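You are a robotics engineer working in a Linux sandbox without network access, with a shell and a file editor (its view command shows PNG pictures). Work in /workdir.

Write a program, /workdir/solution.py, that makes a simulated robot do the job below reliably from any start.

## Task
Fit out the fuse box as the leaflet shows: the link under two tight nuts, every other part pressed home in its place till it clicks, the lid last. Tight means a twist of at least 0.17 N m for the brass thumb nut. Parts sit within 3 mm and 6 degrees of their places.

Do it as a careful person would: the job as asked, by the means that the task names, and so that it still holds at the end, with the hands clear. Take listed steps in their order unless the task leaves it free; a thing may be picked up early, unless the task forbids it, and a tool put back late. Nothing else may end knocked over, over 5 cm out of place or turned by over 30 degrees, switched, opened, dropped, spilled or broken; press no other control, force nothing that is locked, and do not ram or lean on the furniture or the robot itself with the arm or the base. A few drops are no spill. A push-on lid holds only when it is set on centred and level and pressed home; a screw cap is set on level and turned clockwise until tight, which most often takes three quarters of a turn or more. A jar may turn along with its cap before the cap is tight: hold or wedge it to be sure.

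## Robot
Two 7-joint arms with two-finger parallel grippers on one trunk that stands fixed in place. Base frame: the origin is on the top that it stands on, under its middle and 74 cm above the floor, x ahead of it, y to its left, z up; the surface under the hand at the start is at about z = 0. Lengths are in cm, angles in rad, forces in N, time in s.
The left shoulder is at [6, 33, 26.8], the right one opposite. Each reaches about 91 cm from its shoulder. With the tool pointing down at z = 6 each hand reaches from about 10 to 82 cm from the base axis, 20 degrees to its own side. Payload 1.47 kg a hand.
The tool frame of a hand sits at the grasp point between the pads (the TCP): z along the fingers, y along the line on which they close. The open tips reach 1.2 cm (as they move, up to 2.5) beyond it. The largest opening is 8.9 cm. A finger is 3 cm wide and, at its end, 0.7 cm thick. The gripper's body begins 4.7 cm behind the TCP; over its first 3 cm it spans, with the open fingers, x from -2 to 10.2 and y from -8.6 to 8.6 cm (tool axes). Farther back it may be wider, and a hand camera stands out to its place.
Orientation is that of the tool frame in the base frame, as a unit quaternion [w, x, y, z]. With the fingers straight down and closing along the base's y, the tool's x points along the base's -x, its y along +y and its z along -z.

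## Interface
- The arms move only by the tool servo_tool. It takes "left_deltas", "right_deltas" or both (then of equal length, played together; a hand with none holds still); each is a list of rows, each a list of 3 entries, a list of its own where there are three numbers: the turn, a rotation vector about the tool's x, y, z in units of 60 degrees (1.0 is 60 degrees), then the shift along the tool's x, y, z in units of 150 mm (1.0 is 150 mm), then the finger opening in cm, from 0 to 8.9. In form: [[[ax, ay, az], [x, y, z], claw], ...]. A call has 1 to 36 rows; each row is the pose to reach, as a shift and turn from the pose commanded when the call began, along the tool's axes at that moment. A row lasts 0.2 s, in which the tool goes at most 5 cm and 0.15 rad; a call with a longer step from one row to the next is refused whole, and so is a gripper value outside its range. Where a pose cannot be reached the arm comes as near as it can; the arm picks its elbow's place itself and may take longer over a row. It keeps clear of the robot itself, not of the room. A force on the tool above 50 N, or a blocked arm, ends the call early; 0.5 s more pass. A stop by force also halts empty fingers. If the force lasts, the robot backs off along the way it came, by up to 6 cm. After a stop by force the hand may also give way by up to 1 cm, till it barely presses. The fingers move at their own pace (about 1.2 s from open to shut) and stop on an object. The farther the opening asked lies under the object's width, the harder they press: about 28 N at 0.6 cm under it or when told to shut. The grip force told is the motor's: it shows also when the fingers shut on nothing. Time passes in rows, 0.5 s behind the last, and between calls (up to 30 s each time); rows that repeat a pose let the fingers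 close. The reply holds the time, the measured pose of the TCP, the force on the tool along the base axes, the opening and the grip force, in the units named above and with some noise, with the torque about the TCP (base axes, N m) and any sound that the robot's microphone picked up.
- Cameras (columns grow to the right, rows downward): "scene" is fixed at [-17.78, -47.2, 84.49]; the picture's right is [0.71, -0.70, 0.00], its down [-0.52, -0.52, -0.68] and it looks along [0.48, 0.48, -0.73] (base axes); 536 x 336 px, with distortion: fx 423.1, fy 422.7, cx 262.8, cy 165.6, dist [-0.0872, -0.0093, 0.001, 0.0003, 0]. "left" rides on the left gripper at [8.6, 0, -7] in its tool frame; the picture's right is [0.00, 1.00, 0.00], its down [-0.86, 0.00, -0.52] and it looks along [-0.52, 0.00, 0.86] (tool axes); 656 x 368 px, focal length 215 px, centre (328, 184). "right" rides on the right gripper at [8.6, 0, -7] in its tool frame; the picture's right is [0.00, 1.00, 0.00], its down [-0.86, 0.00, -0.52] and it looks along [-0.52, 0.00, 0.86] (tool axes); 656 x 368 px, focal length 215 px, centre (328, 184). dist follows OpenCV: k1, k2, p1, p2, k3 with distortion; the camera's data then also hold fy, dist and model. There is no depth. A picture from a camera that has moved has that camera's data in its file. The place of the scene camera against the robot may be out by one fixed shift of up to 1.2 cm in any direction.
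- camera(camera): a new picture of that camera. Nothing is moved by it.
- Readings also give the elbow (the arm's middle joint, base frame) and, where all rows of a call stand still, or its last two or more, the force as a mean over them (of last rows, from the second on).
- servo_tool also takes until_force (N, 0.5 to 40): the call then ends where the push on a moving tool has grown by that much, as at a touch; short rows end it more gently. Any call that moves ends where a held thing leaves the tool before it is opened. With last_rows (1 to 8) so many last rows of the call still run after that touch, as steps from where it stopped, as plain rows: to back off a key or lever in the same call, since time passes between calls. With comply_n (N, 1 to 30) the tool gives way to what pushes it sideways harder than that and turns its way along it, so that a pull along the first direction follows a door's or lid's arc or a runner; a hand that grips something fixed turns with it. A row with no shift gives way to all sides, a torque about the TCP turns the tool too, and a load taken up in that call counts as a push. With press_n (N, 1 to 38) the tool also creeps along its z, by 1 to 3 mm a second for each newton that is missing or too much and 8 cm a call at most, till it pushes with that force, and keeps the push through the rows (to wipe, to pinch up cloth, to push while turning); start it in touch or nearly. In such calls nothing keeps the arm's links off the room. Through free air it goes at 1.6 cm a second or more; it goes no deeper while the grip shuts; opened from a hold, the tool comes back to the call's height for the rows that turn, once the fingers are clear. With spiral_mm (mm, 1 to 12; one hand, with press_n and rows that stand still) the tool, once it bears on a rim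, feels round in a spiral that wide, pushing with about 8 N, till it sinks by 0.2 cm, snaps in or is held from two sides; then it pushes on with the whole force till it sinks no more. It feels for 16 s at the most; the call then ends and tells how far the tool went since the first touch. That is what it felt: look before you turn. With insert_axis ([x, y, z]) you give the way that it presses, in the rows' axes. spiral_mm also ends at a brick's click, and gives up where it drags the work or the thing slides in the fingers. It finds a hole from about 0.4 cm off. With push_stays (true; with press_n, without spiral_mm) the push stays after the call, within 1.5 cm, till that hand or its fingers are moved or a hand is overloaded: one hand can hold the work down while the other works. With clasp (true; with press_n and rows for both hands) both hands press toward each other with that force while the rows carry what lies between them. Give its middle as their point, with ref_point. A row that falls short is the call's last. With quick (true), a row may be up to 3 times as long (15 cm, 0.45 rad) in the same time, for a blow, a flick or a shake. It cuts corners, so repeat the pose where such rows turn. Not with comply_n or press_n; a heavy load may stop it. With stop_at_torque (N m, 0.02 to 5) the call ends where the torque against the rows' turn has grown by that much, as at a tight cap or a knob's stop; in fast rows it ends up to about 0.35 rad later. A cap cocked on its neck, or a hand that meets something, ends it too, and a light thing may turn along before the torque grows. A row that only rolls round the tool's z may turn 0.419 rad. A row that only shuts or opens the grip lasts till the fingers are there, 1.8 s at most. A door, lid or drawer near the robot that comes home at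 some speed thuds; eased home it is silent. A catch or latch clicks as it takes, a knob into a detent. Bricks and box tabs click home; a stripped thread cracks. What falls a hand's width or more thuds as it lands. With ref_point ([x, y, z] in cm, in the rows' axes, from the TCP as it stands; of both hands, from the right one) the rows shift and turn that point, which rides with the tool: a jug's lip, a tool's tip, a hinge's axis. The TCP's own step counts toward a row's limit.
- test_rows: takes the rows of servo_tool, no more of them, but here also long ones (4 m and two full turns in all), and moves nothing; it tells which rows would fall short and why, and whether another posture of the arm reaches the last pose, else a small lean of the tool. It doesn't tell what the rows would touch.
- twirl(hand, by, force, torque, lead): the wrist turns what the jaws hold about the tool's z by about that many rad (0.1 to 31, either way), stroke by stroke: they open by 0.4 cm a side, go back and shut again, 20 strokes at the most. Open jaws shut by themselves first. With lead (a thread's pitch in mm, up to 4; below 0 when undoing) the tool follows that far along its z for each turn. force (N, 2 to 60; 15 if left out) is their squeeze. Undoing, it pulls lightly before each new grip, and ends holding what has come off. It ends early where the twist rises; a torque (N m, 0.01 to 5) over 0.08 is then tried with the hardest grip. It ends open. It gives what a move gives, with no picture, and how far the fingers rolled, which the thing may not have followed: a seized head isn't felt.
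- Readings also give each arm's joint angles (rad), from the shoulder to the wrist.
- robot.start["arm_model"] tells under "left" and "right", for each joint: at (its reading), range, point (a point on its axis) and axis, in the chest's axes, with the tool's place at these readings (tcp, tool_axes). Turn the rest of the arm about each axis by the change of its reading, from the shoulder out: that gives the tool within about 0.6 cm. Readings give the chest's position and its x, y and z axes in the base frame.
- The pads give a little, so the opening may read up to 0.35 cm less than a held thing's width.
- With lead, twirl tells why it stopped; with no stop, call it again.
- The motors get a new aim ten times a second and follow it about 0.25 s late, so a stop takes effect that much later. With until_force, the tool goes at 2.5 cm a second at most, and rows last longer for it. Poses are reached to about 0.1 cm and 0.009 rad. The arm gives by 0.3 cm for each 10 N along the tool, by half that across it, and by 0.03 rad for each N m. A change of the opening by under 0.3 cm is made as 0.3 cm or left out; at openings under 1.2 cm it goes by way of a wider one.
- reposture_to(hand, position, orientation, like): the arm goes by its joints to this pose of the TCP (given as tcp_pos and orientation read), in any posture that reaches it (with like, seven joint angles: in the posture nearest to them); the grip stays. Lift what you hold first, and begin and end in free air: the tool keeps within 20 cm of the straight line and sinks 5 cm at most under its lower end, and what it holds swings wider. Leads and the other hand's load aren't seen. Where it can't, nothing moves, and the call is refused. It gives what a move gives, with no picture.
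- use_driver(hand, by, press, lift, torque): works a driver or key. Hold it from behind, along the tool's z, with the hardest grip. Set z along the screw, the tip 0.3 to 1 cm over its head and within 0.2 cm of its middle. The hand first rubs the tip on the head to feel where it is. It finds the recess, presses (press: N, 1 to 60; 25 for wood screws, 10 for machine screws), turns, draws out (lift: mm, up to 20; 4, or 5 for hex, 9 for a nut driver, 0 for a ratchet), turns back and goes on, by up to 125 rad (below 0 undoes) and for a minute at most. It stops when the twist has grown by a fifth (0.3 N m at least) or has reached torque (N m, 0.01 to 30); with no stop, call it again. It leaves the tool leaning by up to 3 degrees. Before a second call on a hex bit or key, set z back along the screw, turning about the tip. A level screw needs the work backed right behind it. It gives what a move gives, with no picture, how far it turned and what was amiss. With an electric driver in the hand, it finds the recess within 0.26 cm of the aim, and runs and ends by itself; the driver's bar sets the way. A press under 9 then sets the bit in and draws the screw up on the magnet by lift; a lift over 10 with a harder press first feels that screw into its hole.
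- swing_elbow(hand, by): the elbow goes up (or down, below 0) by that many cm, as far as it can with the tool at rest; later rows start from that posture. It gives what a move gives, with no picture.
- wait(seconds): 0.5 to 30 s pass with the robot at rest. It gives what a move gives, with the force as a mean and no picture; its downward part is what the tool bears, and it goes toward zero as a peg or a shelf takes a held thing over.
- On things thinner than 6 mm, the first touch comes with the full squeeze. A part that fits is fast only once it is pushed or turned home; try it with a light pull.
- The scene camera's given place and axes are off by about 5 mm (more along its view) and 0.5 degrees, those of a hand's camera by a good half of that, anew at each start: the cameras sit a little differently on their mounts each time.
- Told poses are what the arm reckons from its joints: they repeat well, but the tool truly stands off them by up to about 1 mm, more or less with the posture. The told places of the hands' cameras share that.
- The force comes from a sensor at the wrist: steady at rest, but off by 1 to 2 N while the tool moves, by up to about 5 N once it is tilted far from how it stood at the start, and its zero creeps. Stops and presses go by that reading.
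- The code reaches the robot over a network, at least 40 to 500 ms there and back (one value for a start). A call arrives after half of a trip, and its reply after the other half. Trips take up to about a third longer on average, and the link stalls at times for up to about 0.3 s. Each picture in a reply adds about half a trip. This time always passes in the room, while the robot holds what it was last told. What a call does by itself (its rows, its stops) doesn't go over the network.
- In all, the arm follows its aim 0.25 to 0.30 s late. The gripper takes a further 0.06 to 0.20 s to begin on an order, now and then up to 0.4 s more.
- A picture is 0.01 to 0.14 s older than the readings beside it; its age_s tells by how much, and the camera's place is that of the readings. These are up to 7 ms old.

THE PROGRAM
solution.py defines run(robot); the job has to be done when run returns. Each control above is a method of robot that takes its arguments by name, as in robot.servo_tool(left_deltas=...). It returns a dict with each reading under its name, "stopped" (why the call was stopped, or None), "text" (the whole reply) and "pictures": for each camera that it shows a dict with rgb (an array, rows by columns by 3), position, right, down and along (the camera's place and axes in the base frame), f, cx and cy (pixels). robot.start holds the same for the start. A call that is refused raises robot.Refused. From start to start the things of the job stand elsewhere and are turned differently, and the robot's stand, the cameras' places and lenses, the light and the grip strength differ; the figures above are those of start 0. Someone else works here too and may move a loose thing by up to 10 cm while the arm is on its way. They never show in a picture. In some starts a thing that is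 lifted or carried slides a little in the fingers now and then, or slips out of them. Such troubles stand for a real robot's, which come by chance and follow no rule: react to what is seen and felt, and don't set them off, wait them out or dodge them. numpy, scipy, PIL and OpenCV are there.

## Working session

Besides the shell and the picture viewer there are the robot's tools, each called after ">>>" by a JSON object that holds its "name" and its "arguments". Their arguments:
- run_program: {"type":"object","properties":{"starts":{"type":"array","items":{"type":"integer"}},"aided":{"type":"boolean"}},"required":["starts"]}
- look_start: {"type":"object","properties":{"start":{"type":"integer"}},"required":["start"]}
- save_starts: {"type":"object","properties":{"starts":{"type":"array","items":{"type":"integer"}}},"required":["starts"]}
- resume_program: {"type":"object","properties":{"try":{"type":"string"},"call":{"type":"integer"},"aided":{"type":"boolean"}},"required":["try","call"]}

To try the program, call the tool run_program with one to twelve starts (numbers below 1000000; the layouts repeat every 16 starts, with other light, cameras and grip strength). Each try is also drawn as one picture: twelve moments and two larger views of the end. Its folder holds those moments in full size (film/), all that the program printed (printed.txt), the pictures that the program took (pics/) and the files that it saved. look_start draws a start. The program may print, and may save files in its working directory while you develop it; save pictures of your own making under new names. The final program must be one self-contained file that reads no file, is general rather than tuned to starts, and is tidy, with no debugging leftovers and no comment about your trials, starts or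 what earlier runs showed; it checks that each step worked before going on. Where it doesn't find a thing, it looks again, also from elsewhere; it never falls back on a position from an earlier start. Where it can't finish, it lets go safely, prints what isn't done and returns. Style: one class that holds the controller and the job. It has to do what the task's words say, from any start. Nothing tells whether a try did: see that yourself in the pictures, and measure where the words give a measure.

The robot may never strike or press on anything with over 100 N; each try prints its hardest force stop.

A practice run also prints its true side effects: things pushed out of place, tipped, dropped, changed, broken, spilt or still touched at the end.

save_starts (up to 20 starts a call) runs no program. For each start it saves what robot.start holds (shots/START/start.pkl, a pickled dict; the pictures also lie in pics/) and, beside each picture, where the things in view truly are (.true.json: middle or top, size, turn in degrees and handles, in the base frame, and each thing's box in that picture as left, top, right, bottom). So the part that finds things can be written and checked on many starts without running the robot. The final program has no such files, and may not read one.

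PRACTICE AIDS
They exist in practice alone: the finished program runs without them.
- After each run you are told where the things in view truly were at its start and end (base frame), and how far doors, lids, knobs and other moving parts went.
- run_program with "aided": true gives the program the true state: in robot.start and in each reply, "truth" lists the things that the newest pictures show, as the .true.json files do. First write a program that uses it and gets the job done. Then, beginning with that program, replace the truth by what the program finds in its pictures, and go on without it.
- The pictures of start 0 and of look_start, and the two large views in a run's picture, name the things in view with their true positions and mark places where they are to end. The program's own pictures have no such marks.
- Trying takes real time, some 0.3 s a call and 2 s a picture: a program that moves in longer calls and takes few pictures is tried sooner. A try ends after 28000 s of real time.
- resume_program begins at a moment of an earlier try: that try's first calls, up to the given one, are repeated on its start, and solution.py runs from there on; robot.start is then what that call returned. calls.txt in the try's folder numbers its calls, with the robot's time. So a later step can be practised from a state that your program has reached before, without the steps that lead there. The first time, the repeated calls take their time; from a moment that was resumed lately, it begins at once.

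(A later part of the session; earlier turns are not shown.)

```bash
cd /workdir; cat src/c_views.py src/d_grasp.py
```

```text
# -------------------------------------------------------------------------------- pictures

def project(view, points):
    """Pixel columns and rows of points; points behind the camera fall far outside."""
    local = (np.asarray(points, float) - view.frame[:3, 3]) @ view.frame[:3, :3]
    depth = local[..., 2:]
    return np.where(depth > 0.5, local[..., :2] / np.maximum(depth, 0.5) * view.focal + view.centre, -999.0)


def on_level(view, pixels, height):
    """Where the rays of pixels meet a level plane."""
    flat = (np.asarray(pixels, float) - view.centre) / view.focal
    rays = np.concatenate([flat, np.ones_like(flat[..., :1])], -1) @ view.frame[:3, :3].T
    eye = view.frame[:3, 3]
    return eye + rays * ((height - eye[2]) / np.minimum(rays[..., 2:], -1e-3))


def lookup(image, pixels):
    """The image at a grid of pixels, interpolated; 0 outside."""
    return cv2.remap(image, pixels.astype(np.float32), None, cv2.INTER_LINEAR)


def paint(canvas, view, solids, value, grow=0):
    for solid in solids:
        local = place(inverse(view.frame), solid.corners)
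        if local[:, 2].max() < 1:
            continue
        front, back = local[local[:, 2] >= 1], local[local[:, 2] < 1]
        share = (front[:, None, 2:] - 1) / (front[:, None, 2:] - back[None, :, 2:])
        local = np.vstack([front, (front[:, None] + share * (back[None] - front[:, None])).reshape(-1, 3)])
        pixels = local[:, :2] / local[:, 2:] * view.focal + view.centre
        hull = cv2.convexHull(np.round(pixels * 4).astype(np.int32))
        cv2.fillConvexPoly(canvas, hull, value, shift=2)
        if grow:
            cv2.polylines(canvas, [hull], True, value, 2 * grow, shift=2)


def make_view(picture, hand, tool, opening):
    """A picture with its told place; the mask `open` leaves out the hand that carries the camera."""
    told = axes(picture["along"], picture["right"], picture["position"])
    view = SimpleNamespace(rgb=picture["rgb"], hand=hand, tool=tool, opening=opening, told=told, frame=told,
                           focal=picture["f"], centre=np.array([picture["cx"], picture["cy"]]) - 0.5, maps={})
    view.open = np.ones(view.rgb.shape[:2], np.float32)
    paint(view.open, view, moved(hand_solids(opening)[:-1], tool), 0.0, grow=9)
    return view


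def table_colour(views):
    """The colour of the bare, lit table as these pictures show it."""
    colours = []
    for view in views:
        rows, columns = np.nonzero(view.open[::6, ::6])
        spots = on_level(view, np.column_stack([columns, rows]) * 6, 0.0)
        near = (np.abs(spots[:, 0] - 30) < 20) & (np.abs(spots[:, 1]) < 45)
        colours.append(cv2.blur(view.rgb, (3, 3))[::6, ::6][rows[near], columns[near]])
    colours = np.vstack(colours).astype(float)
    brightness = colours.sum(1)
    low, high = np.percentile(brightness, (50, 85))
    return np.median(colours[(brightness >= low) & (brightness <= high)], axis=0).astype(np.float32)


def level_grid(frame, half_x, half_y, step):
    """Points on the x-y plane of a frame, with x along the rows."""
    xs, ys = (np.arange(-round(half / step), round(half / step) + 1) * step for half in (half_x, half_y))
    grid = np.stack(np.broadcast_arrays(xs[:, None], ys[None, :], 0.0), -1)
    return place(frame, grid)


def mosaic(views, grid, images):
    """The mean of some images, one for each view, at the points of a grid."""
    total, count = 0.0, 1e-3
    for view, image in zip(views, images):
        pixels = project(view, grid)
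        total = total + lookup(image * view.open, pixels)
        count = count + lookup(view.open, pixels)
    return (total / count).astype(np.float32)


def slot_distance(points, half_length):
    """How far points lie outside the gold frame of a slot at the origin."""
    return np.maximum(np.abs(points[..., 0]) - half_length, np.abs(points[..., 1]) - 0.2)


def correlate(image, pattern, noise):
    """Normalised correlation that stays low where the image is flatter than the noise."""
    pattern = (pattern - pattern.mean()).astype(np.float32)
    flat = np.full_like(pattern, 1 / pattern.size)
    mean, square = (cv2.matchTemplate(power, flat, cv2.TM_CCORR) for power in (image, image ** 2))
    spread = np.sqrt(np.maximum(square - mean ** 2, 0) + noise ** 2)
    return cv2.matchTemplate(image, pattern, cv2.TM_CCORR) / (spread * pattern.std() * pattern.size)


def locate_box(views):
    """The rough pose of the box, from its gold slots on a dark ground; None if it isn't seen."""
    def dark(view):
        return (cv2.blur(view.tone[..., 2], (7, 7)) < 0.5).astype(np.float32)

    def gold(view):
        return np.clip(view.tone[..., :2].mean(2) - view.tone[..., 2], 0, 0.25) * dark(view)

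    step = 0.2
    grid = level_grid(shift(38, 0, FLOOR), 32, 60, step)
    darkness, glint = (cv2.GaussianBlur(mosaic(views, grid, map(feature, views)), (0, 0), 1.0) for feature in (dark, gold))
    best = (0.85, None)
    for yaw in np.arange(-30, 30.1, 1.5):
        local = level_grid(turn(Z, -yaw), 12, 15, step)
        bars = np.min([slot_distance(local - slot[:3], slot[3]) for slot in SLOTS], axis=0)
        plate = (np.abs(local[..., 0]) < 8.2) & (np.abs(local[..., 1]) < 11.4)
        match = (correlate(glint, cv2.GaussianBlur((bars < 0.1).astype(np.float32), (0, 0), 1.5), 0.005)
                 + correlate(darkness, plate.astype(float), 0.1))
        row, column = np.unravel_index(match.argmax(), match.shape)
        if match.max() > best[0]:
            x, y, _ = grid[row + plate.shape[0] // 2, column + plate.shape[1] // 2]
            best = (match.max(), shift(x, y) @ turn(Z, yaw))
    return best[1]


def measure_slots(view, box, reach):
    """The slots that the view shows clearly within reach of their expected places, and their pixels."""
    step = 0.04
    image = np.sqrt(view.rgb[..., :2].astype(np.float32).sum(2))
    matches = []
    for slot in SLOTS:
        pattern = np.exp(-(slot_distance(level_grid(np.eye(4), 1.6, 0.52, step), slot[3]) / 0.12) ** 2)
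        grid = level_grid(box @ shift(*slot[:3]), 1.6 + reach, 0.52 + reach, step)
        matches.append(correlate(lookup(image, project(view, grid)), pattern, 0.1))
    offsets = level_grid(np.eye(4), reach, reach, step)
    common = offsets.reshape(-1, 3)[cv2.GaussianBlur(np.sum(np.maximum(matches, 0), axis=0), (0, 0), 2).argmax()]
    near = np.abs(offsets - common).max(2) < 0.35
    found, pixels = [], []
    for slot, match in zip(SLOTS, matches):
        peak = np.max(match * near)
        if peak > 0.55:
            weights = np.maximum(match - 0.9 * peak, 0) * near
            offset = np.tensordot(weights, offsets, 2) / weights.sum()
            found.append(slot[:3])
            pixels.append(project(view, place(box, slot[:3] + offset)))
    return np.reshape(found, (-1, 3)), np.reshape(pixels, (-1, 2))


def solve_mounts(views, sightings, box):
    """The box's pose, and for each hand its camera's error and the bias of its told place."""
    spread = np.r_[np.tile([0.3, 0.3, 0.5, 0.007, 0.007, 0.007, 0.06, 0.06, 0.06], 2), 2, 2, 0.05, 0.1,
                   np.tile([0.025, 0.025, 0.02, 0.0007, 0.0007, 0.0007], len(views))]

    def unpack(scaled):
        values = scaled * spread
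        mounts = {hand: nudge(values[9 * i:9 * i + 6]) for i, hand in enumerate(HANDS)}
        biases = {hand: shift(*values[9 * i + 6:9 * i + 9]) for i, hand in enumerate(HANDS)}
        return box @ nudge([*values[18:21], 0, 0, values[21]]), mounts, biases, values[22:].reshape(-1, 6)

    def misses(scaled):
        frame, mounts, biases, wobbles = unpack(scaled)
        rows = [scaled]
        for view, (slots, pixels), wobble in zip(views, sightings, wobbles):
            view.frame = biases[view.hand] @ view.told @ mounts[view.hand] @ nudge(wobble)
            rows.append((project(view, place(frame, slots)) - pixels).ravel() / 0.4)
        return np.concatenate(rows)

    solution = least_squares(misses, np.zeros(len(spread)), loss="soft_l1", max_nfev=25).x
    miss = np.median(np.abs(misses(solution)[len(spread):])) * 0.4
    return (*unpack(solution)[:3], miss)


# -------------------------------------------------------------------------------- grasping

PAD = 1.5
NUT = 2.24
SWING = 32.0
TIGHT = 0.22
MOVING = 6.0
AWKWARD = 18.0


def hold_width(model):
    return np.ptp(model.solids[0].corners @ model.grip)


def top_grip(model, spin=0.0, pitch=0.0):
    """The tool's pose in a part's frame when it holds the part by its top to set it in."""
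    along = np.cross(model.grip, Z)
    corner = -np.sign(pitch) * np.array([min(PAD, np.ptp(model.solids[0].corners @ along) / 2), PAD])
    return (turn(Z, spin) @ axes(Z, along) @ shift(corner[0], 0, model.depth) @ turn(Y, pitch)
            @ shift(-corner[1], 0, -tip_reach(hold_width(model))))


def spins(model):
    """The turns about its own axis with which a part may be held, the best first."""
    return sorted(range(0, 360, 15 if model.round else 180), key=lambda spin: abs((spin + 90) % 180 - 90))


def hand_room(tool, openings, solids):
    """The room that a hand leaves to the table and the solids."""
    spheres = carried(tool, np.vstack([hand_spheres(round(opening, 1)) for opening in openings]))
    return min(room_left(spheres, solids), (spheres[:, 2] - spheres[:, 3]).min())


def taking_spins(model, giver, width):
    """The top grips with which a second hand may take a part that the first holds so (in the part's frame)."""
    if giver[2, 0] < 0.5:
        return []
    solids = moved(hand_solids(width + 1.2), giver)
    result = []
    for spin in spins(model):
        taker = top_grip(model, spin)
        if 0.15 < abs(taker[:3, 1] @ giver[:3, 1]) < 0.98:
            continue
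        spheres = carried(taker, hand_spheres(round(hold_width(model) + 1.2, 1)))
        fingertips = spheres[:, 3] == 0
        if (room_left(spheres[fingertips], moved(finger_solids(width), giver)) > 0.1
                and room_left(spheres[~fingertips], solids) > 0.5 and taker[:3, 0] @ giver[:3, 2] > -0.5):
            result.append(spin)
    return result


def askew(kind, up):
    """Degrees between the way up of a part (in its own frame) and the nearest in which it's easy to take."""
    model = SHAPES[kind]
    if kind in STANDING:
        cosine = -up[2]
    elif model.round:
        cosine = np.hypot(up[0], up[1])
    else:
        cosine = max(abs(up @ turn(Z, roll)[:3, 1]) for roll in model.rolls)
    return np.degrees(np.arccos(np.clip(cosine, -1, 1)))


def laying_pitches(kind, grip):
    """The pitches with which a hand may lay down a part that it holds so, each after a cost; the best first."""
    pitches = range(-30, 61, 6)
    ups = [(upright((0, 0, 0), 0, pitch) @ inverse(grip))[2, :3] for pitch in pitches]
    return sorted((askew(kind, up) / 10 + abs(pitch) / 100, pitch) for up, pitch in zip(ups, pitches))


def closing_axes(thing):
    """Lines (in the part's frame) along which the jaws may close on it, each with a cost."""
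    up = thing.pose[2, :3]
    if thing.kind == "link":
        lines = [(X, 1.0), (Y, 0.0 if up[2] < -0.5 else 9.0), (Z, 9.0)]
    elif not thing.shape.round:
        lines = [(X, 0.0), (Y, 0.0), (Z, 2.0)]
    elif abs(up[2]) < 0.7:
        lines = [(unit(np.cross(up, Z)), 0.0), (Z, 2.0)]
    else:
        lines = [(turn(Z, angle)[:3, 0], 0.0) for angle in range(0, 180, 30)]
    return [(jaw, cost) for jaw, cost in lines if abs(jaw @ up) < 0.6]


def side_grips(thing):
    """Tool poses in the part's frame that pinch its body, each with the width held and a cost."""
    model, up = thing.shape, thing.pose[2, :3]
    for jaw, cost in closing_axes(thing):
        body, second = (solid.corners for solid in model.solids[:2])
        body = second if np.ptp(second @ jaw) > np.ptp(body @ jaw) + 0.3 else body
        low, high = body.min(0), body.max(0)
        size = np.array([0.8, 0.8, high[2] - low[2]]) if model.round else np.maximum(high - low, 0.7)
        cloud = (low + high) / 2 + size * np.array(list(itertools.product(np.linspace(-0.45, 0.45, 8), repeat=3)))
        ends = (body if abs(jaw @ model.grip) > 0.9 and thing.kind == "link" else model.corners) @ jaw
        width, area = np.ptp(ends), size.prod() / np.abs(jaw @ np.diag(size)).max()
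        centre = (low + high) / 2
        centre = centre + jaw * ((ends.max() + ends.min()) / 2 - centre @ jaw)
        down = unit(jaw * (jaw @ up) - up)
        pitches, far = ((0, 12, -12, 24, -24), 0.5) if jaw is Z else ((0, 12, -12, 24, -24, 36, -36), 2.0)
        for sign, pitch, offset in itertools.product((1, -1), pitches, np.arange(-far, far + 0.1, 0.25)):
            base = axes(down, np.cross(sign * jaw, down), centre) @ turn(Y, pitch) @ shift(offset, 0, 0)
            local = place(inverse(base), cloud)
            depths = local[np.abs(local[:, 0]) < PAD, 2]
            if len(depths):
                yield base, depths, area / len(cloud), width, cost + abs(pitch) / 20


def grasps(thing, solids):
    """All the ways to take a thing, cheapest first."""
    model, result = thing.shape, []
    span = np.linalg.norm(model.size) / 2
    close = [solid for solid in solids if clearance(thing.middle[None], [solid])[0] < span + 9]

    def consider(grip, width, cost, use, slacks):
        tool = thing.pose @ grip
        for slack in slacks:
            if width + slack <= WIDE and hand_room(tool, (width, width + slack), close) > 0.09:
                spare = hand_room(tool @ shift(z=-0.4), (width, width + slack), close)
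                cost += 6 * max(0.0, 0.45 - spare) + 1.5 * max(0.0, 1.2 - slack)
                result.append(SimpleNamespace(tool=tool, grip=grip, width=width, opening=width + slack, use=use, cost=cost))
                return True
        return False

    if thing.pose[2, 2] < -0.8:
        pitches = (0, 12, -12, 24, -24) if thing.kind in ("link", "lid") else (0,)
        for spin, pitch in itertools.product(spins(model), pitches):
            cost = abs(pitch) / 10 + (thing.kind == "flasher") * abs(np.sin(np.radians(spin)))
            consider(top_grip(model, spin, pitch), hold_width(model), cost, "set",
                     (2.4 if thing.kind == "lid" else 1.2, 0.6))
    if thing.kind != "lid":
        for base, depths, piece, width, cost in side_grips(thing):
            tips = place(thing.pose @ base, [(x, y, 0) for x in (-PAD, PAD) for y in (-width / 2 - 1.3, width / 2 + 1.3)])
            depth = min(depths.max() + 0.5, (tips[:, 2].min() - 0.12) / -(thing.pose @ base)[2, 2])
            for _ in range(6):
                area, grip = piece * (depths < depth).sum(), base @ shift(z=depth - tip_reach(width))
                if area < 0.42 or abs(base[2, 1]) > 0.9 and depth < 0.2:
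                    break
                room = hand_room(thing.pose @ grip, (width,), close)
                if room > 0.09:
                    use = "pass" if thing.kind not in STANDING and taking_spins(model, grip, width) else "move"
                    share = (depths < depth).sum() / 512
                    onward = MOVING + laying_pitches(thing.kind, grip)[0][0] if use == "move" else 0.0
                    consider(grip, width, cost + 2 * (1 - share) + 6 * max(0.0, 0.8 - area) + onward, use, (1.2, 0.6))
                    break
                depth -= max(0.06, 0.12 - room)
    return sorted(result, key=lambda grasp: grasp.cost)


def nearest_hand(spot):
    """The hand on a spot's side, unless the spot is too near to that arm's base."""
    hand = "left" if spot[1] > 0 else "right"
    return hand if np.hypot(spot[0] - 6, abs(spot[1]) - 33) > 17 else OTHER[hand]
```

```bash
cd /workdir; ./mk; cat dev/p5.py; time ./py dev/p5.py 038_start80 038_start81 038_start82 038_start84 2>&1 | tail -60
```

```text
2261 solution.py
from rv import *
from mock import *
np.set_printoptions(precision=1,suppress=True,linewidth=200)
steps=[s for g in LEAFLET_STEPS for s in g]
for r in sys.argv[1:]:
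    j=state(r,62); j.note=lambda *a:0; t0=time.time(); o=[]
    for h in HANDS: j.robot.set(h,parking(h),j.posture(h,parking(h)))
    j.readings=j.robot.r
    for s in steps:
        things=[t for t in j.loose if t.kind==s.kind]
        if not things: o.append(s.kind+' MISSING'); continue
        p=j.best_grasp(things,s); t=p[1] if p else things[0]
        if not p or p[0].cost>5:
            d=None if p else j.plan_drag(t)
            o.append(f'{s.kind}{t.middle}:'+(f'{p[0].hand[0]} {p[0].use} {p[0].cost:.1f}' if p else f'NONE drag={d and d[2]}'))
        j.loose.remove(t); j.seated.append(Thing(s.kind,j.box@s.seat))
    print(r,j.box[:2,3],f'{time.time()-t0:.0f}s',' | '.join(o))
038_start80 [35.1  3. ] 15s link[18.3 30.5  0.8]:l move 11.2 | flasher[ 18.3 -20.4   1.4]:l move 10.2 | red fuse[ 37.6 -31.3   0.4]:r move 9.7 | green fuse[45.   1.6  0.9]:l move 10.0 | orange fuse[ 19.9 -42.    0.4]:r move 9.3 | red fuse MISSING | blue fuse[ 39.1 -17.8   0.4]:r move 9.1
038_start81 [25.  8.] 27s link[ 4.  19.6  0.8]:l set 8.6 | nut[20.  30.5  0.8]:l move 8.2 | nut[19.7 41.   0.8]:l move 8.5 | white relay[23.9 21.8  1.5]:l pass 6.1 | flasher[  4.8 -17.6   1.4]:r move 12.1 | red fuse[36.6  2.5  0.4]:l move 6.8 | yellow fuse[11.4 -9.4  0.4]:l move 9.4 | green fuse[ 28.4 -10.5   0.4]:r move 9.4 | puller[ 18.4 -26.    2.7]:r move 11.3 | green fuse[ 19.1 -32.5   0.4]:r move 10.4 | orange fuse[13.9 -0.5  0.4]:r move 9.5 | yellow fuse[  6.4 -23.4   0.4]:r move 13.3 | red fuse[ 2.6 -9.   0.4]:r move 21.7 | blue fuse[ 28.3 -22.    0.4]:r move 6.8
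038_start82 [34.9 13. ] 17s brown relay[41.1  0.9  2.1]:l move 9.3 | white relay[40.  25.3  2.1]:NONE drag=[0.6 2.4 0. ] | blue fuse[ 11.4 -20.1   0.5]:r move 9.5 | green fuse[48.5 14.5  0.4]:l move 6.6 | red fuse[ 16.9 -20.7   0.4]:r move 9.4 | blue fuse[13.4  2.5  0.4]:l move 11.6
038_start84 [ 35. -17.] 14s green fuse[ 47.2 -24.6   0.4]:r move 6.4 | orange fuse[ 26.8 -31.1   0.4]:r move 13.8 | green fuse[ 31.3 -53.9   0.4]:r move 8.8 | orange fuse[ 16.  -37.4   0.4]:NONE drag=[ 6.1 -3.5  0. ] | yellow fuse[ 32.9 -64.8   0.4]:r move 6.8 | red fuse[ 13.2 -24.6   0.4]:r move 14.1 | blue fuse[ 35.6 -29.    1.2]:NONE drag=[-0.  -2.5  0. ]
real	1m13.589s
user	1m13.378s
sys	0m0.036s
```

```bash
cd /workdir; cat src/d_fit.py
```

```text
# ------------------------------------------------------------------ fitting models to pictures

LEVELS = 48
EDGE_WAYS = 6
EDGE_WEIGHT = 5.0
DOUBT = 0.05
# Merits of a fit: above CLEAR a thing is surely there; pale things on pale ground may get no more than FAINT.
CLEAR = 0.12
FAINT = 0.06


def first(row):
    return row[0]


def colour_table():
    """For each material, how likely it is at each colour bin."""
    level = ((np.arange(LEVELS, dtype=np.float32) + 0.5) / LEVELS) ** 2 * 2.2
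    tones = np.stack(np.meshgrid(level, level, level, indexing="ij"), -1).reshape(-1, 1, 3)
    hue, saturation, value = cv2.cvtColor(tones, cv2.COLOR_RGB2HSV).reshape(-1, 3).T
    density = {}
    for name, (h, dh, s, ds, v, dv) in COLOURS.items():
        hue_spread = np.minimum(np.hypot(dh, 1.2 / (saturation * np.sqrt(value) + 1e-3)), 110)
        misses = (((hue - h + 180) % 360 - 180) / hue_spread) ** 2 + ((saturation - s) / ds) ** 2 + (np.log(value / v) / dv) ** 2
        density[name] = (1 + misses / 8) ** -5.5 / (hue_spread * ds * dv)
    total = sum(density.values()) + 0.004
    density["any"] = np.max(list(density.values()), axis=0) + 0.002
    return {name: (row / total).astype(np.float32) for name, row in density.items()}


LIKELIHOOD = colour_table()


def likely(view, material):
    """For each pixel, how likely it shows that material."""
    if "bins" not in view.maps:
        smooth = cv2.GaussianBlur(view.tone, (0, 0), 0.6)
        steps = np.minimum(np.sqrt(smooth / 2.2) * LEVELS, LEVELS - 1).astype(np.int32)
        view.maps["bins"] = steps @ np.array([LEVELS ** 2, LEVELS, 1], np.int32)
        view.maps["glare"] = np.float32(0.3) * (view.rgb.max(2) > 243)
    result = LIKELIHOOD[material][view.maps["bins"]]
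    return np.maximum(result, view.maps["glare"]) if material in ("gold", "copper") else result


def edge_maps(view):
    """How much of a sharp edge each pixel shows, for each direction across the edge."""
    if "edges" not in view.maps:
        image = cv2.GaussianBlur(np.sqrt(view.tone + 0.02), (0, 0), 0.7)
        across, down = (cv2.Sobel(image, cv2.CV_32F, dx, 1 - dx, scale=1 / 8) for dx in (1, 0))
        maps = []
        for angle in np.arange(EDGE_WAYS) * np.pi / EDGE_WAYS:
            slope = np.sqrt(((across * float(np.cos(angle)) + down * float(np.sin(angle))) ** 2).mean(2))
            strength = np.log1p(slope / 0.012)
            maps.append((strength - cv2.GaussianBlur(strength, (0, 0), 3.0)) * view.open * 0.4)
        view.maps["edges"] = maps
    return view.maps["edges"]


def explained(view, known):
    """For each pixel, how likely it shows the table or the known solids."""
    total, covered = np.zeros_like(view.open), np.zeros_like(view.open)
    for material in {solid.material for solid in known}:
        mask = np.zeros_like(view.open)
        paint(mask, view, [solid for solid in known if solid.material == material], 1.0, grow=2)
        total += mask * (likely(view, material) if material else 1.0)
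        covered = np.maximum(covered, mask)
    return np.minimum(total + (1 - cv2.erode(covered, np.ones((9, 9)))) * likely(view, "table"), 1)


def support(view, material, ground):
    """For each pixel, the log odds of the material against what is known to be there."""
    return np.log((likely(view, material) + DOUBT) / (ground + DOUBT)) * view.open


class Fitter:
    """Scores poses of one shape by the colours and edges that some views show around a spot."""

    def __init__(self, model, views, known, spot, grounds=None):
        self.model, self.views = model, views
        self.names = names = sorted({name for name in model.materials if name})
        self.layers = np.array([names.index(name) + EDGE_WAYS if name else -1 for name in model.materials])
        grounds = grounds or [explained(view, known) for view in views]
        self.stacks = [np.vstack(edge_maps(view) + [support(view, name, ground) for name in names])
                       for view, ground in zip(views, grounds)]
        reach = np.linalg.norm(model.size) / 2 + 1.5
        sight_lines = [np.linspace(spot, view.frame[:3, 3], 16) for view in views]
        self.screens = [[solid for solid in known if clearance(ray, [solid]).min() < reach] for ray in sight_lines]
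        self.rng = np.random.default_rng(0)

    def samples(self, frame):
        """For each view, the model's points that it sees, with their layers and weights."""
        model, result = self.model, []
        faces, edges = model.faces, model.edges
        for view, screens in zip(self.views, self.screens):
            eye = place(inverse(frame), view.frame[:3, 3])
            face_weights = faces[:, 6] * (unit(eye - faces[:, :3]) * faces[:, 3:6]).sum(1) * (self.layers >= 0)
            rays = unit(eye - edges[:, :3])
            facing = ((rays * edges[:, 6:9]).sum(1) > 0) * 1 + ((rays * edges[:, 9:12]).sum(1) > 0)
            across = np.cross(rays, edges[:, 3:6]) @ frame[:3, :3].T @ view.frame[:3, :3]
            edge_weights = (EDGE_WEIGHT * edges[:, 12] * np.linalg.norm(across, axis=1)
                            * ((facing == 1) + 0.6 * (facing == 2) * edges[:, 13]))
            ways = np.round(np.arctan2(across[:, 1], across[:, 0]) / np.pi * EDGE_WAYS).astype(int) % EDGE_WAYS
            weights = np.r_[face_weights, edge_weights]
            keep = weights > 1e-3
            points, layers, weights = np.vstack([faces[:, :3], edges[:, :3]])[keep], np.r_[self.layers, ways][keep], weights[keep]
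            world = place(frame, points)
            keep = ~hidden(points, eye, model.solids) & ~hidden(world, view.frame[:3, 3], screens)
            result.append((world[keep], layers[keep], weights[keep] * min(1.2, 17 / np.linalg.norm(eye))))
        return result

    def scores(self, samples, motions):
        """The score of the samples after each of a stack of rigid motions; those under the table count against it."""
        total = np.zeros(len(motions))
        for view, stack, (points, layers, weights) in zip(self.views, self.stacks, samples):
            if len(points):
                height = len(view.open)
                frames = (inverse(view.frame) @ motions).astype(np.float32)
                local = frames[:, :3, :3] @ points.T.astype(np.float32) + frames[:, :3, 3:]
                scale = np.float32(view.focal) / np.maximum(local[:, 2], 0.5)
                columns, rows = (local[:, i] * scale + np.float32(view.centre[i]) for i in (0, 1))
                columns[(rows < 0) | (rows > height - 1)] = -9
                rows += (layers * height).astype(np.float32)
                sunk = np.maximum(-0.1 - motions[:, 2, :3] @ points.T - motions[:, 2, 3:], 0)
                total += (cv2.remap(stack, columns, rows, cv2.INTER_LINEAR) - 4 * sunk) @ weights
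        return total

    def score(self, frame):
        return self.scores(self.samples(frame), np.eye(4)[None])[0]

    def merits(self, frame):
        """How well the views bear out a pose: the mean strength of its edges, and its share of right colours."""
        edges, length, agreed, area = 0.0, 0.0, 0.0, 0.0
        for view, stack, (points, layers, weights) in zip(self.views, self.stacks, self.samples(frame)):
            if len(points):
                pixels = project(view, points)[None]
                weights = weights * lookup(view.open, pixels)[0]
                on_edge = layers < EDGE_WAYS
                edges += (weights * on_edge) @ lookup(stack, pixels + np.outer(layers, (0, len(view.open))))[0]
                length += weights @ on_edge
                area += weights @ ~on_edge
                for i, name in enumerate(self.names):
                    fits = np.minimum(3 * likely(view, name) / likely(view, "any"), 1)
                    agreed += (weights * (layers == EDGE_WAYS + i)) @ lookup(fits, pixels)[0]
        return edges / max(length, 30), agreed / max(area, 2)

    def motions(self, frame, changes):
        """Shifts and turns about the model's middle, as a stack of poses."""
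        middle = place(frame, self.model.middle)
        result = np.tile(np.eye(4), (len(changes), 1, 1))
        result[:, :3, :3] = Rotation.from_rotvec(changes[:, 3:]).as_matrix()
        result[:, :3, 3] = middle - result[:, :3, :3] @ middle + changes[:, :3]
        return result

    def scan(self, frame, shifts):
        """The best of some shifts of a pose, with its score."""
        motions = self.motions(frame, np.column_stack([shifts, np.zeros_like(shifts)]))
        scores = self.scores(self.samples(frame), motions)
        return scores.max(), motions[scores.argmax()] @ frame

    def refine(self, frame, freedom, rounds=2):
        """Climb to the best pose nearby; the rows of freedom are the steps (shift and turn) to explore."""
        freedom = np.array(freedom, float)
        for _ in range(rounds):
            samples = self.samples(frame)
            mean, spread = np.zeros(len(freedom)), np.eye(len(freedom))
            for _ in range(6):
                tries = self.rng.multivariate_normal(mean, spread, 16 * len(freedom), method="cholesky")
                scores = self.scores(samples, self.motions(frame, tries @ freedom))
                best = tries[np.argsort(-scores)[:len(tries) // 6]]
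                spread = 0.7 * (best - mean).T @ (best - mean) / len(best) + 0.2 * spread
                mean = best.mean(0)
            frame = self.motions(frame, (mean @ freedom)[None])[0] @ frame
            freedom = freedom * 0.45
        return self.score(frame), frame

    def sweep(self, frame, reach, yaws, step=0.5):
        """The best pose of a thing that stands on the table, within reach (along x and y) of a guess."""
        shifts = level_grid(np.eye(4), *reach, step).reshape(-1, 3)
        turns = self.motions(frame, np.outer(np.radians(yaws), np.eye(6)[5]))
        found = sorted((self.scan(motion @ frame, shifts) for motion in turns), key=first, reverse=True)
        freedom = np.diag([step, step, 0, 0, 0, 2 * step / self.model.size.max()])[[0, 1, 5]]
        return max((self.refine(frame, freedom, 3) for _, frame in found[:3]), key=first)

    def search(self, spot, reach=0.9, keep=5):
        """The best pose about a spot among all the ways in which the thing may rest."""
        steps = np.arange(-reach, reach + 0.01, 0.3)
        shifts = np.array(list(itertools.product(steps, steps, (-0.5, 0, 0.5, 1.0))))
        found = [self.scan(shift(*spot) @ rest @ shift(*-self.model.middle), shifts) for rest in rests(self.model)]
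        found = [self.refine(frame, FREE, 2) for _, frame in sorted(found, key=first, reverse=True)[:keep]]
        return max((self.refine(frame, FREE, 3) for _, frame in sorted(found, key=first, reverse=True)[:2]), key=first)


def rests(model):
    """Turns of a thing that lies, stands, or stands on its head."""
    lying = [turn(Z, yaw) @ turn(Y, 90) @ turn(Z, 90 + roll) for roll in model.rolls for yaw in range(0, 360, 20)]
    return lying + [turn(Z, yaw) @ way for way in (DOWN, np.eye(4)) for yaw in range(0, 180, 20)]


FREE = np.diag([0.25, 0.25, 0.25, 0.14, 0.14, 0.14])
ON_TABLE = FREE[[0, 1, 5]]
NUT_OVER = shift(z=1.12) @ turn(X, 180)


class Thing:
    """A part at a pose, with how well the pictures bore that out."""

    def __init__(self, kind, frame, merit=1.0):
        self.kind, self.shape, self.pose, self.merit = kind, SHAPES[kind], frame, merit
        self.reviewed = False

    @property
    def middle(self):
        return place(self.pose, self.shape.middle)


class Held(Thing):
    """A part in a hand, posed in the tool's frame; use tells what the grip is good for: set, pass or move."""

    def __init__(self, kind, frame, width, use):
        super().__init__(kind, frame)
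        self.width, self.use, self.setbacks = width, use, 0


def sees(view, spot, solids):
    return lookup(view.open, project(view, spot)[None, None])[0, 0] > 0.5 and not hidden(spot[None], view.frame[:3, 3], solids)[0]


def nearest_views(views, spot, solids, count):
    """Indices of the views that show a spot best."""
    def cost(i):
        local = place(inverse(views[i].frame), spot)
        return np.linalg.norm(local) * (1 + np.abs(local[:2]).max() / max(local[2], 1) / 3)

    return sorted((i for i, view in enumerate(views) if sees(view, spot, solids)), key=cost)[:count]


def surface(grid, solids):
    """The grid, raised onto the low things that stand on the table."""
    flat = grid.reshape(-1, 3).copy()
    for solid in solids:
        top = solid.corners[:, 2].max()
        if top < 6.55:
            inside = clearance(flat * (1, 1, 0) + (0, 0, top - 0.02), [solid]) < 0
            flat[inside, 2] = np.maximum(flat[inside, 2], top)
    return flat.reshape(grid.shape)


def peaks(image, count):
    """Indices of the strongest blobs of about a part's size."""
    image = cv2.GaussianBlur(image, (0, 0), 2.0) - cv2.GaussianBlur(image, (0, 0), 8.0)
    rows, columns = np.nonzero((image >= cv2.dilate(image, np.ones((9, 9)))) & (image > 0.03))
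    return [(rows[i], columns[i]) for i in np.argsort(-image[rows, columns])[:count]]


def levelled(model, frame, floor=0.0):
    """The nearest pose in which a thing rests flat on a level floor."""
    up = frame[2, :3]
    if model.round and abs(up[2]) < 0.7:
        face, depth = unit(up * (1, 1, 0)), model.size[0] / 2
    else:
        axis = np.abs(up).argmax()
        face, depth = np.eye(3)[axis] * np.sign(up[axis]), model.size[axis] / 2
    normal, middle = frame[:3, :3] @ face, place(frame, model.middle)
    righting = turn(unit(np.cross(normal, Z)), np.degrees(np.arccos(min(normal[2], 1))))
    return shift(middle[0], middle[1], floor + depth) @ righting @ pose(frame[:3, :3]) @ shift(*-model.middle)


def settle(fitter, frame, known):
    """The pose made level if the thing seems to rest flat on the table or a known solid, else as it is."""
    model = fitter.model
    level = levelled(model, frame, surface(place(frame, model.middle) * (1, 1, 0), known)[2])
    distance, angle = gap(level @ shift(*model.middle), frame @ shift(*model.middle))
    if distance > 0.3 or angle > 11:
        return frame
    freedom = [*ON_TABLE, *([np.r_[0, 0, 0, level[:3, 2] * 0.2]] if model.round else [])]
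    score, level = fitter.refine(level, np.array(freedom) * 0.5)
    return level if score > 0.88 * fitter.score(frame) else frame


def examine_lid(views, known, spot, grounds, guesses):
    """The lid as the views show it about a spot: standing on the table, or else wherever its handle is."""
    fitter, handle = (Fitter(model, views, known, spot, grounds) for model in (SHAPES["lid"], HANDLE))
    _, frame = fitter.sweep(shift(spot[0], spot[1], fitter.model.size[2]) @ DOWN, (2, 2), range(0, 180, 6))
    standing = Thing("lid", frame, np.prod(fitter.merits(frame)))
    if standing.merit > 0.15:
        return standing
    layers = [level_grid(shift(z=height), 2.7, 2.7, 0.27).reshape(-1, 3) for height in np.arange(-4.4, 3, 0.55)]
    found = [handle.scan(shift(*spot[:2], 11) @ turn(Z, yaw) @ DOWN, np.vstack(layers)) for yaw in range(0, 180, 6)]
    guesses = [*guesses, *(frame for _, frame in sorted(found, key=first)[-4:])]
    _, frame = max((handle.refine(frame, FREE * scale, 3) for frame in guesses for scale in (0.4, 1.2)), key=first)
    merit, lever = handle.merits(frame)[0], place(frame, fitter.model.middle) - place(frame, HANDLE.middle)
    pivots = np.array([np.r_[np.cross(way, lever), way] for way in np.eye(3) * 0.04])
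    _, frame = max((fitter.refine(frame, pivots * scale, 4) for scale in (0.5, 1, 2)), key=first)
    perched = Thing("lid", frame, min(merit, 1.5 * fitter.merits(frame)[0]) * (frame[2, 2] < -0.7))
    return max(standing, perched, key=lambda thing: thing.merit)


def examine(kind, views, known, spot, grounds=None, reach=0.9, guesses=()):
    """The thing of that kind as the views show it about a spot."""
    if kind == "lid":
        return examine_lid(views, known, spot, grounds, guesses)
    fitter = Fitter(SHAPES[kind], views, known, spot, grounds)
    found = [fitter.search(spot, reach)] + [fitter.refine(guess, FREE * scale, 3) for guess in guesses for scale in (0.3, 0.7)]
    frame = max(found, key=first)[1]
    if kind == "nut" and frame[2, 2] > 0.7:
        frame = fitter.refine(frame @ NUT_OVER, FREE * 0.3)[1]
    frame = settle(fitter, frame, known)
    return Thing(kind, frame, np.prod(fitter.merits(frame)))


def shows_collar(views, frame):
    """Whether a standing nut is upside down: its plain top is evenly shaded, the side with the collar isn't."""
    ring = level_grid(np.eye(4), 0.95, 0.95, 0.06).reshape(-1, 3)
    ring = ring[np.abs(np.linalg.norm(ring, axis=1) - 0.725) < 0.205]
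    plane, ripples = ring + Z, []
    for view in views:
        shade = np.log(cv2.GaussianBlur(view.tone.sum(2), (0, 0), 0.6) + 0.05)
        shade = lookup(shade, project(view, place(frame, ring))[None])[0]
        ripples.append(np.std(shade - plane @ np.linalg.lstsq(plane, shade, rcond=None)[0]))
    return min(ripples) > 0.034


def examine_rack(kind, rack, views, known):
    """The things of that kind that may stand in a rack's slots, by what the views show."""
    model, result = SHAPES[kind], []
    for x, y in rack.shape.places:
        frame = rack.pose @ shift(x, y, 1.05 - model.size[2])
        spot = place(frame, model.middle)
        chosen = [views[i] for i in nearest_views(views, spot, known, 4)]
        if len(chosen) > 1:
            fitter = Fitter(model, chosen, known, spot)
            _, frame = fitter.refine(frame, np.diag([0.2, 0.15, 0.1, 0, 0, 0.04])[[0, 1, 2, 5]])
            result.append(Thing(kind, frame, (1.5 if kind in PALE else 1.0) * np.prod(fitter.merits(frame))))
    return result


def solids_of(things):
    return [solid for thing in things for solid in moved(thing.shape.solids, thing.pose)]


def stray_edges(view, known):
    """For each pixel, the strength of an edge that belongs to none of the known solids."""
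    bare = np.ones_like(view.open)
    paint(bare, view, known, 0.0, grow=3)
    return 4 * np.maximum(np.max(edge_maps(view), axis=0) - 0.1, 0) * bare


def detect(views, known, racks, wanted, grid, placed, mistakes):
    """The wanted things (a list of kinds) that the views show over a grid, besides those placed and earlier mistakes."""
    found, wanted = [], list(wanted)
    ground_grid = surface(grid, known) + 0.9 * Z
    for attempt in range(4):
        solids = known + solids_of(found)
        grounds = [explained(view, solids) for view in views]
        candidates = []
        for kind in sorted(set(wanted) - set(() if attempt else PALE)):
            spots = grid + (6, 10, 8, 12)[attempt] * Z if kind == "lid" else ground_grid
            clues = [[sum(np.maximum(support(view, mark, ground), 0) for mark in SHAPES[kind].marks)
                      for view, ground in zip(views, grounds)]]
            clues += [[stray_edges(view, solids) for view in views]] if kind in PALE else []
            tries = wanted.count(kind) + attempt + 1
            for index in (index for images in clues for index in peaks(mosaic(views, spots, images), tries)):
                chosen = nearest_views(views, spots[index], known, 4)
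                if len(chosen) > 1:
                    candidates.append(examine(kind, [views[i] for i in chosen], solids, spots[index],
                                              [grounds[i] for i in chosen], 1.5 if kind in PALE else 0.9))
            for rack in racks if attempt == 1 else ():
                candidates += examine_rack(kind, rack, views, solids) if kind.endswith(rack.shape.kinds) else []
        count = len(found)
        for thing in sorted(candidates, key=lambda thing: -thing.merit):
            taken = (found + [other for other in placed if other.kind == thing.kind or thing.kind in PALE]
                     + [other for other in mistakes if other.kind == thing.kind])
            if thing.kind in wanted and thing.merit > 0.1 and all(
                    np.linalg.norm(thing.middle - other.middle) > 1.6 for other in taken):
                found.append(thing)
                wanted.remove(thing.kind)
        if not wanted or attempt and len(found) == count:
            break
    return found


def locate_fixture(model, guess, views, known, reach):
    """The pose of a rack or the leaflet, which stand near their usual places."""
    points = place(guess, model.edges[:, :3])
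    shown = [lookup(view.open, project(view, points)[None])[0] @ (1 / np.linalg.norm(points - view.frame[:3, 3], axis=1))
             for view in views]
    fitter = Fitter(model, [views[i] for i in np.argsort(shown)[-5:]], known, place(guess, model.middle))
    return fitter.sweep(guess, reach, range(-15, 16, 3), 0.7)[1]
```

```bash
cd /workdir; cat src/e_motion.py
```

```text
# --------------------------------------------------------------------------------- the job

class Setback(Exception):
    """A step didn't work out; the job looks again and tries anew."""


class NoWay(Setback):
    """An arm can't get to a pose from where it is; nothing has been touched."""


# Steps back along the fingers and straight up that take a hand clear of things.
RETREATS = ((0, 0), (3, 0), (7, 0), (0, 5), (12, 0), (0, 12))


def parking(hand):
    return upright((24, 66 * SIDE[hand], 30), 180 + 40 * SIDE[hand])


class FuseBoxJob:
    """Drives both arms through the leaflet's steps."""

    def __init__(self, robot):
        self.robot = robot
        self.readings = robot.start
        chest = np.array(robot.start["chest position"], float)
        self.chains = {hand: arm_chain(robot.start["arm_model"][hand], chest) for hand in HANDS}
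        self.claw = {hand: self.opening(hand) for hand in HANDS}
        self.aim = dict.fromkeys(HANDS)
        self.mount = {hand: np.eye(4) for hand in HANDS}
        self.bias = {hand: np.eye(4) for hand in HANDS}
        self.trail = {hand: [(self.tool(hand), self.angles(hand))] for hand in HANDS}
        self.white = dict.fromkeys(HANDS)
        self.held = dict.fromkeys(HANDS)
        self.box = None
        self.fixtures = []
        self.markings = []
        self.racks = []
        self.loose = []
        self.seated = []
        self.threaded = {}
        self.mistakes = []
        self.failed_grasps = []
        self.last_seen = None
        self.clicked = False
        self.setbacks = 0
        self.todo = [step for group in LEAFLET_STEPS for step in group]

    # ---- readings

    def tool(self, hand):
        w, x, y, z = self.readings[hand + "_orientation"]
        return self.bias[hand] @ pose(Rotation.from_quat([x, y, z, w]).as_matrix(), self.readings[hand + "_tcp_pos"])

    def opening(self, hand):
        return round(float(np.clip(self.readings[hand + "_gripper_width"], 0.0, WIDE)), 2)

    def angles(self, hand):
        return np.array(self.readings[hand + "_joint angles"])

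    def force(self, hand):
        return np.array(self.readings[hand + "_wrist_force"])

    def call(self, control, **arguments):
        """Use a control, note what was heard, and make sure that nothing held has been lost."""
        try:
            self.readings = getattr(self.robot, control)(**arguments)
        except self.robot.Refused as refusal:
            raise NoWay(f"{control} was refused: {refusal}") from refusal
        heard = str(self.readings.get("heard"))
        self.clicked = (self.clicked or "snap" in heard or "click" in heard) and "pop" not in heard
        for hand, held in self.held.items():
            if held and self.opening(hand) < held.width - 0.45:
                self.held[hand], self.aim[hand] = None, None
                self.last_seen = self.tool(hand)[:3, 3]
                raise Setback(f"the {held.kind} has left the {hand} hand")

    def picture(self, hand):
        picture = self.robot.camera(camera=hand)["pictures"][hand]
        view = make_view(picture, hand, inverse(self.bias[hand]) @ self.tool(hand), self.opening(hand))
        view.frame = self.bias[hand] @ view.told @ self.mount[hand]
        if self.white[hand] is None:
            self.white[hand] = table_colour([view])
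        view.tone = view.rgb / self.white[hand]
        return view

    # ---- moving

    def commanded(self, hand):
        """The pose from which the next rows count."""
        tool, aim = self.tool(hand), self.aim[hand]
        give = 0.25 + 0.06 * np.linalg.norm(self.force(hand))
        return aim if aim is not None and gap(tool, aim)[0] < give else tool

    def follow(self, hand, path, claws=None, **options):
        """Move through a list of poses and openings; tells whether the move ran to its end."""
        back, claws = inverse(self.commanded(hand)), claws or [self.claw[hand]] * len(path)
        rows = [[(rotation_vector(back @ frame) / np.radians(60)).tolist(), (place(back, frame[:3, 3]) / 15).tolist(),
                 float(claw)] for frame, claw in zip(path, claws)]
        self.claw[hand] = claws[-1]
        self.call("servo_tool", **{hand + "_deltas": rows}, **options)
        whole = not self.readings["stopped"]
        self.aim[hand] = path[-1] if whole else None
        return whole

    def glide(self, hand, target, step=3.0, **options):
        """Move in a straight line; tells whether the move ran to its end."""
        return self.follow(hand, line(self.commanded(hand), target, step), **options)

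    def move(self, hand, target, step=3.0, **options):
        """Move in a straight line that has to be free."""
        if not self.glide(hand, target, step, **options):
            raise Setback(f"the {hand} hand has met something")
        if not within(self.tool(hand), target, 0.35, 4.0):
            self.aim[hand] = None
            raise NoWay(f"the {hand} hand falls short of its place")

    def stand(self, hand, count, **options):
        self.call("servo_tool", **{hand + "_deltas": [[[0, 0, 0], [0, 0, 0], float(self.claw[hand])]] * count},
                  **options)

    def grip(self, hand, claw):
        self.claw[hand] = claw
        self.stand(hand, 2)

    def obstacles(self, *without):
        things = [thing for thing in self.loose + self.seated if thing not in without]
        return self.fixtures + [solid for thing in things for solid in moved([thing.shape.hull], thing.pose)]

    def scenery(self, *without):
        """All that pictures are known to show."""
        things = [thing for thing in self.loose + self.seated if thing not in without]
        return self.fixtures + self.markings + ROBOT_SOLIDS + solids_of(things)

    def hand_model(self, hand):
        return moved(hand_solids(self.opening(hand)), self.tool(hand))

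    def load_spheres(self, hand):
        """Spheres over a hand and what it holds, in the tool's frame."""
        spheres = hand_spheres(round(self.opening(hand), 1))
        held = self.held[hand]
        if held is not None:
            points = place(held.pose, np.vstack([held.shape.corners, held.shape.edges[::4, :3]]))
            spheres = np.vstack([spheres, np.column_stack([points, np.full(len(points), 0.01)])])
        return spheres

    def bulk(self, hand, angles=None):
        """Spheres over a whole arm and its load, as it stands or in another posture."""
        angles = self.angles(hand) if angles is None else angles
        upper, fore = arm_spheres(self.chains[hand], angles)
        spheres = carried(forward(self.chains[hand], angles)[0], self.load_spheres(hand))
        return np.vstack([upper + (0, 0, 0, 3.3), fore, spheres[spheres[:, 3] > 0]])

    def posture(self, hand, target):
        return posture(self.chains[hand], SIDE[hand], target)

    def arm_room(self, hand, angles, spheres, solids, bulk):
        """The room that a posture leaves to the things and the table, and to the robot itself."""
        upper, fore = arm_spheres(self.chains[hand], angles)
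        outer = np.vstack([carried(forward(self.chains[hand], angles)[0], spheres), fore])
        return (min(room_left(outer, solids), (outer[:, 2] - outer[:, 3]).min()),
                min(room_left(outer, KEEP_OUT), sphere_gap(np.vstack([outer[outer[:, 3] > 0], upper]), bulk) - 2))

    def reach(self, hand, target, margin=1.0, bulk=None):
        """A posture in which the hand stands at the target with room to spare, or None."""
        angles = self.posture(hand, target)
        if angles is None:
            return None
        bulk = self.bulk(OTHER[hand]) if bulk is None else bulk
        things, own = self.arm_room(hand, angles, self.load_spheres(hand), self.obstacles(), bulk)
        return angles if things > margin and own > 0.3 else None

    def sweep_is_free(self, hand, start, end, margin, wary=False):
        """Whether turning the joints evenly from one posture to another keeps clear of everything.

        Near the robot itself the arm may choose a lower way of its own; a wary check leaves room for that.
        """
        spheres, solids, bulk = self.load_spheres(hand), self.obstacles(), self.bulk(OTHER[hand])
        postures = np.linspace(start, end, 4 + int(np.abs(end - start).max() / 0.2))
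        things, own = np.transpose([self.arm_room(hand, angles, spheres, solids, bulk) for angles in postures])
        return (things.min() > margin + 4 * (wary and own.min() < 3)
                and own.min() > min(margin / 3, own[0] - 0.3, own[-1] - 0.3))

    def swing(self, hand, target, angles, margin):
        """Turn the joints evenly to a pose in that posture."""
        chain = self.chains[hand]
        if not self.sweep_is_free(hand, self.angles(hand), angles, margin):
            raise NoWay(f"the {hand} arm stands badly for its way")
        start = (self.tool(hand), self.angles(hand))
        for like in pieces(chain, start[1], angles):
            station = target if np.allclose(like, angles) else forward(chain, like)[0]
            told = inverse(self.bias[hand]) @ station
            x, y, z, w = Rotation.from_matrix(told[:3, :3]).as_quat()
            self.aim[hand] = None
            self.call("reposture_to", hand=hand, position=told[:3, 3].tolist(),
                      orientation=[float(w), float(x), float(y), float(z)], like=like.tolist())
            if self.readings["stopped"] or gap(self.tool(hand), station)[0] > 0.6:
                raise Setback(f"the {hand} arm has stopped on its way")
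        self.aim[hand] = target
        self.trail[hand] = [(target, angles), start] + self.trail[hand][:4]

    def stations(self, hand, end, margin):
        """Poses at, behind or over a pose, to which the arm may swing, with their postures."""
        poses = [shift(z=up) @ end @ shift(z=-back) for back, up in RETREATS]
        stations = [(station, self.reach(hand, station, 1.2 * margin)) for station in poses]
        return [(station, angles) for station, angles in stations if angles is not None]

    def departures(self, hand, sideways, margin):
        """Poses, with their postures, to which a hand can draw back before its arm swings."""
        here, now, chain = self.tool(hand), self.angles(hand), self.chains[hand]
        if sideways:
            ways = [turn(Z, SIDE[hand] * angle)[:3, 0] for angle in (45, 0, 90, -45, 135, -90, 180)]
            poses = [self.trail[hand][0][0]] + [shift(*9 * way + 5 * Z) @ here for way in ways]
        else:
            poses = [shift(z=up) @ here @ shift(z=-back) for back, up in RETREATS]
        spheres, solids, bulk = self.load_spheres(hand), self.obstacles(), self.bulk(OTHER[hand])
        least = min(0.3, self.arm_room(hand, now, spheres, solids, bulk)[1] - 0.3)
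        for frame in poses:
            angles, error = converge(chain, frame, now, 0.07)
            things, own = self.arm_room(hand, angles, spheres, solids, bulk)
            if error < 4e-3 and things > margin + 0.1 and own > least and (not sideways or self.line_is_free(hand, frame)):
                yield frame, angles

    def route(self, hand, target, failures, margin):
        """The legs of a clear way to a pose as (pose, posture), or None; after failures, a more roundabout one.

        Out of a tight corner the way may lead back through the places where the arm has lately been.
        """
        ends, hub = self.stations(hand, target, margin), upright((32, 24 * SIDE[hand], 28), 135 * SIDE[hand])
        ends, hub = ends[min(failures, len(ends) - 1):], [(hub, self.posture(hand, hub))]
        ways = [(sideways, between) for sideways in (False, True) for between in ([], hub)][min(failures, 3):]
        ways += [(False, self.trail[hand][:count] + onward) for count in (2, 4, 6) for onward in ([], hub)]
        for sideways, between in ways if ends else ():
            starts = list(self.departures(hand, sideways, margin))[max(0, failures - 2):]
            for wary in (True, False):
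                def free(*legs):
                    return all(self.sweep_is_free(hand, one[1], two[1], margin, wary) for one, two in zip(legs, legs[1:]))

                pairs = sorted(itertools.product(range(len(starts)), range(len(ends))), key=sum)
                for start, end in pairs if free(*between) else ():
                    if free(starts[start], *between[:1] or [ends[end]]) and free(*between[-1:], ends[end]):
                        return [starts[start], *between, ends[end]]
        return None

    def line_is_free(self, hand, target):
        """Whether the arm can go straight to a pose, with its elbow kept up and no nearer to things than at its ends."""
        here, angles, chain = self.tool(hand), self.angles(hand), self.chains[hand]
        spheres, solids, bulk = self.load_spheres(hand), self.obstacles(), self.bulk(OTHER[hand])
        most_twist, rooms = max(0.6, abs(angles[2]) + 0.2), []
        for frame in [here] + line(here, target, 2.0):
            angles, error = converge(chain, frame, angles, 0.07)
            if error > 4e-3 or abs(angles[2]) > most_twist:
                return False
            rooms.append(self.arm_room(hand, angles, spheres, solids, bulk))
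        return (np.min(rooms, axis=0) > np.clip(np.minimum(rooms[0], rooms[-1]) - 0.3, 0, (2.0, 0.3))).all()

    def travel(self, hand, target):
        """Go to a pose in free air by a way that is clear."""
        for failures in itertools.count():
            if within(self.tool(hand), target, 3.0, 25.0):
                break
            if abs(self.angles(hand)[2]) > 0.8:
                with contextlib.suppress(NoWay):
                    self.call("swing_elbow", hand=hand, by=30)
            routes = ((self.route(hand, target, failures, margin), margin) for margin in (3.0, 1.2) if failures < 6)
            legs, margin = next(filter(first, routes), (None, None))
            if legs is None:
                if not self.line_is_free(hand, target):
                    raise NoWay(f"there is no clear way for the {hand} arm")
                break
            with contextlib.suppress(NoWay):
                if not within(self.tool(hand), legs[0][0], 0.5, 5.0):
                    self.move(hand, legs[0][0])
                for station, angles in legs[1:]:
                    if np.abs(angles - self.angles(hand)).max() > 0.03:
                        self.swing(hand, station, angles, margin * 2 / 3)
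                break
        if not within(self.commanded(hand), target, 0.03, 0.3):
            self.move(hand, target)

    def is_parked(self, hand):
        return gap(self.tool(hand), parking(hand))[0] < 1

    def park(self, hand):
        """Take an arm out of the way; if the other arm bars its way, that one goes first."""
        if not self.is_parked(hand):
            try:
                self.travel(hand, parking(hand))
            except NoWay:
                self.travel(OTHER[hand], parking(OTHER[hand]))
                self.travel(hand, parking(hand))

    def parked_bulk(self, hand):
        return self.bulk(hand, self.posture(hand, parking(hand)))
```

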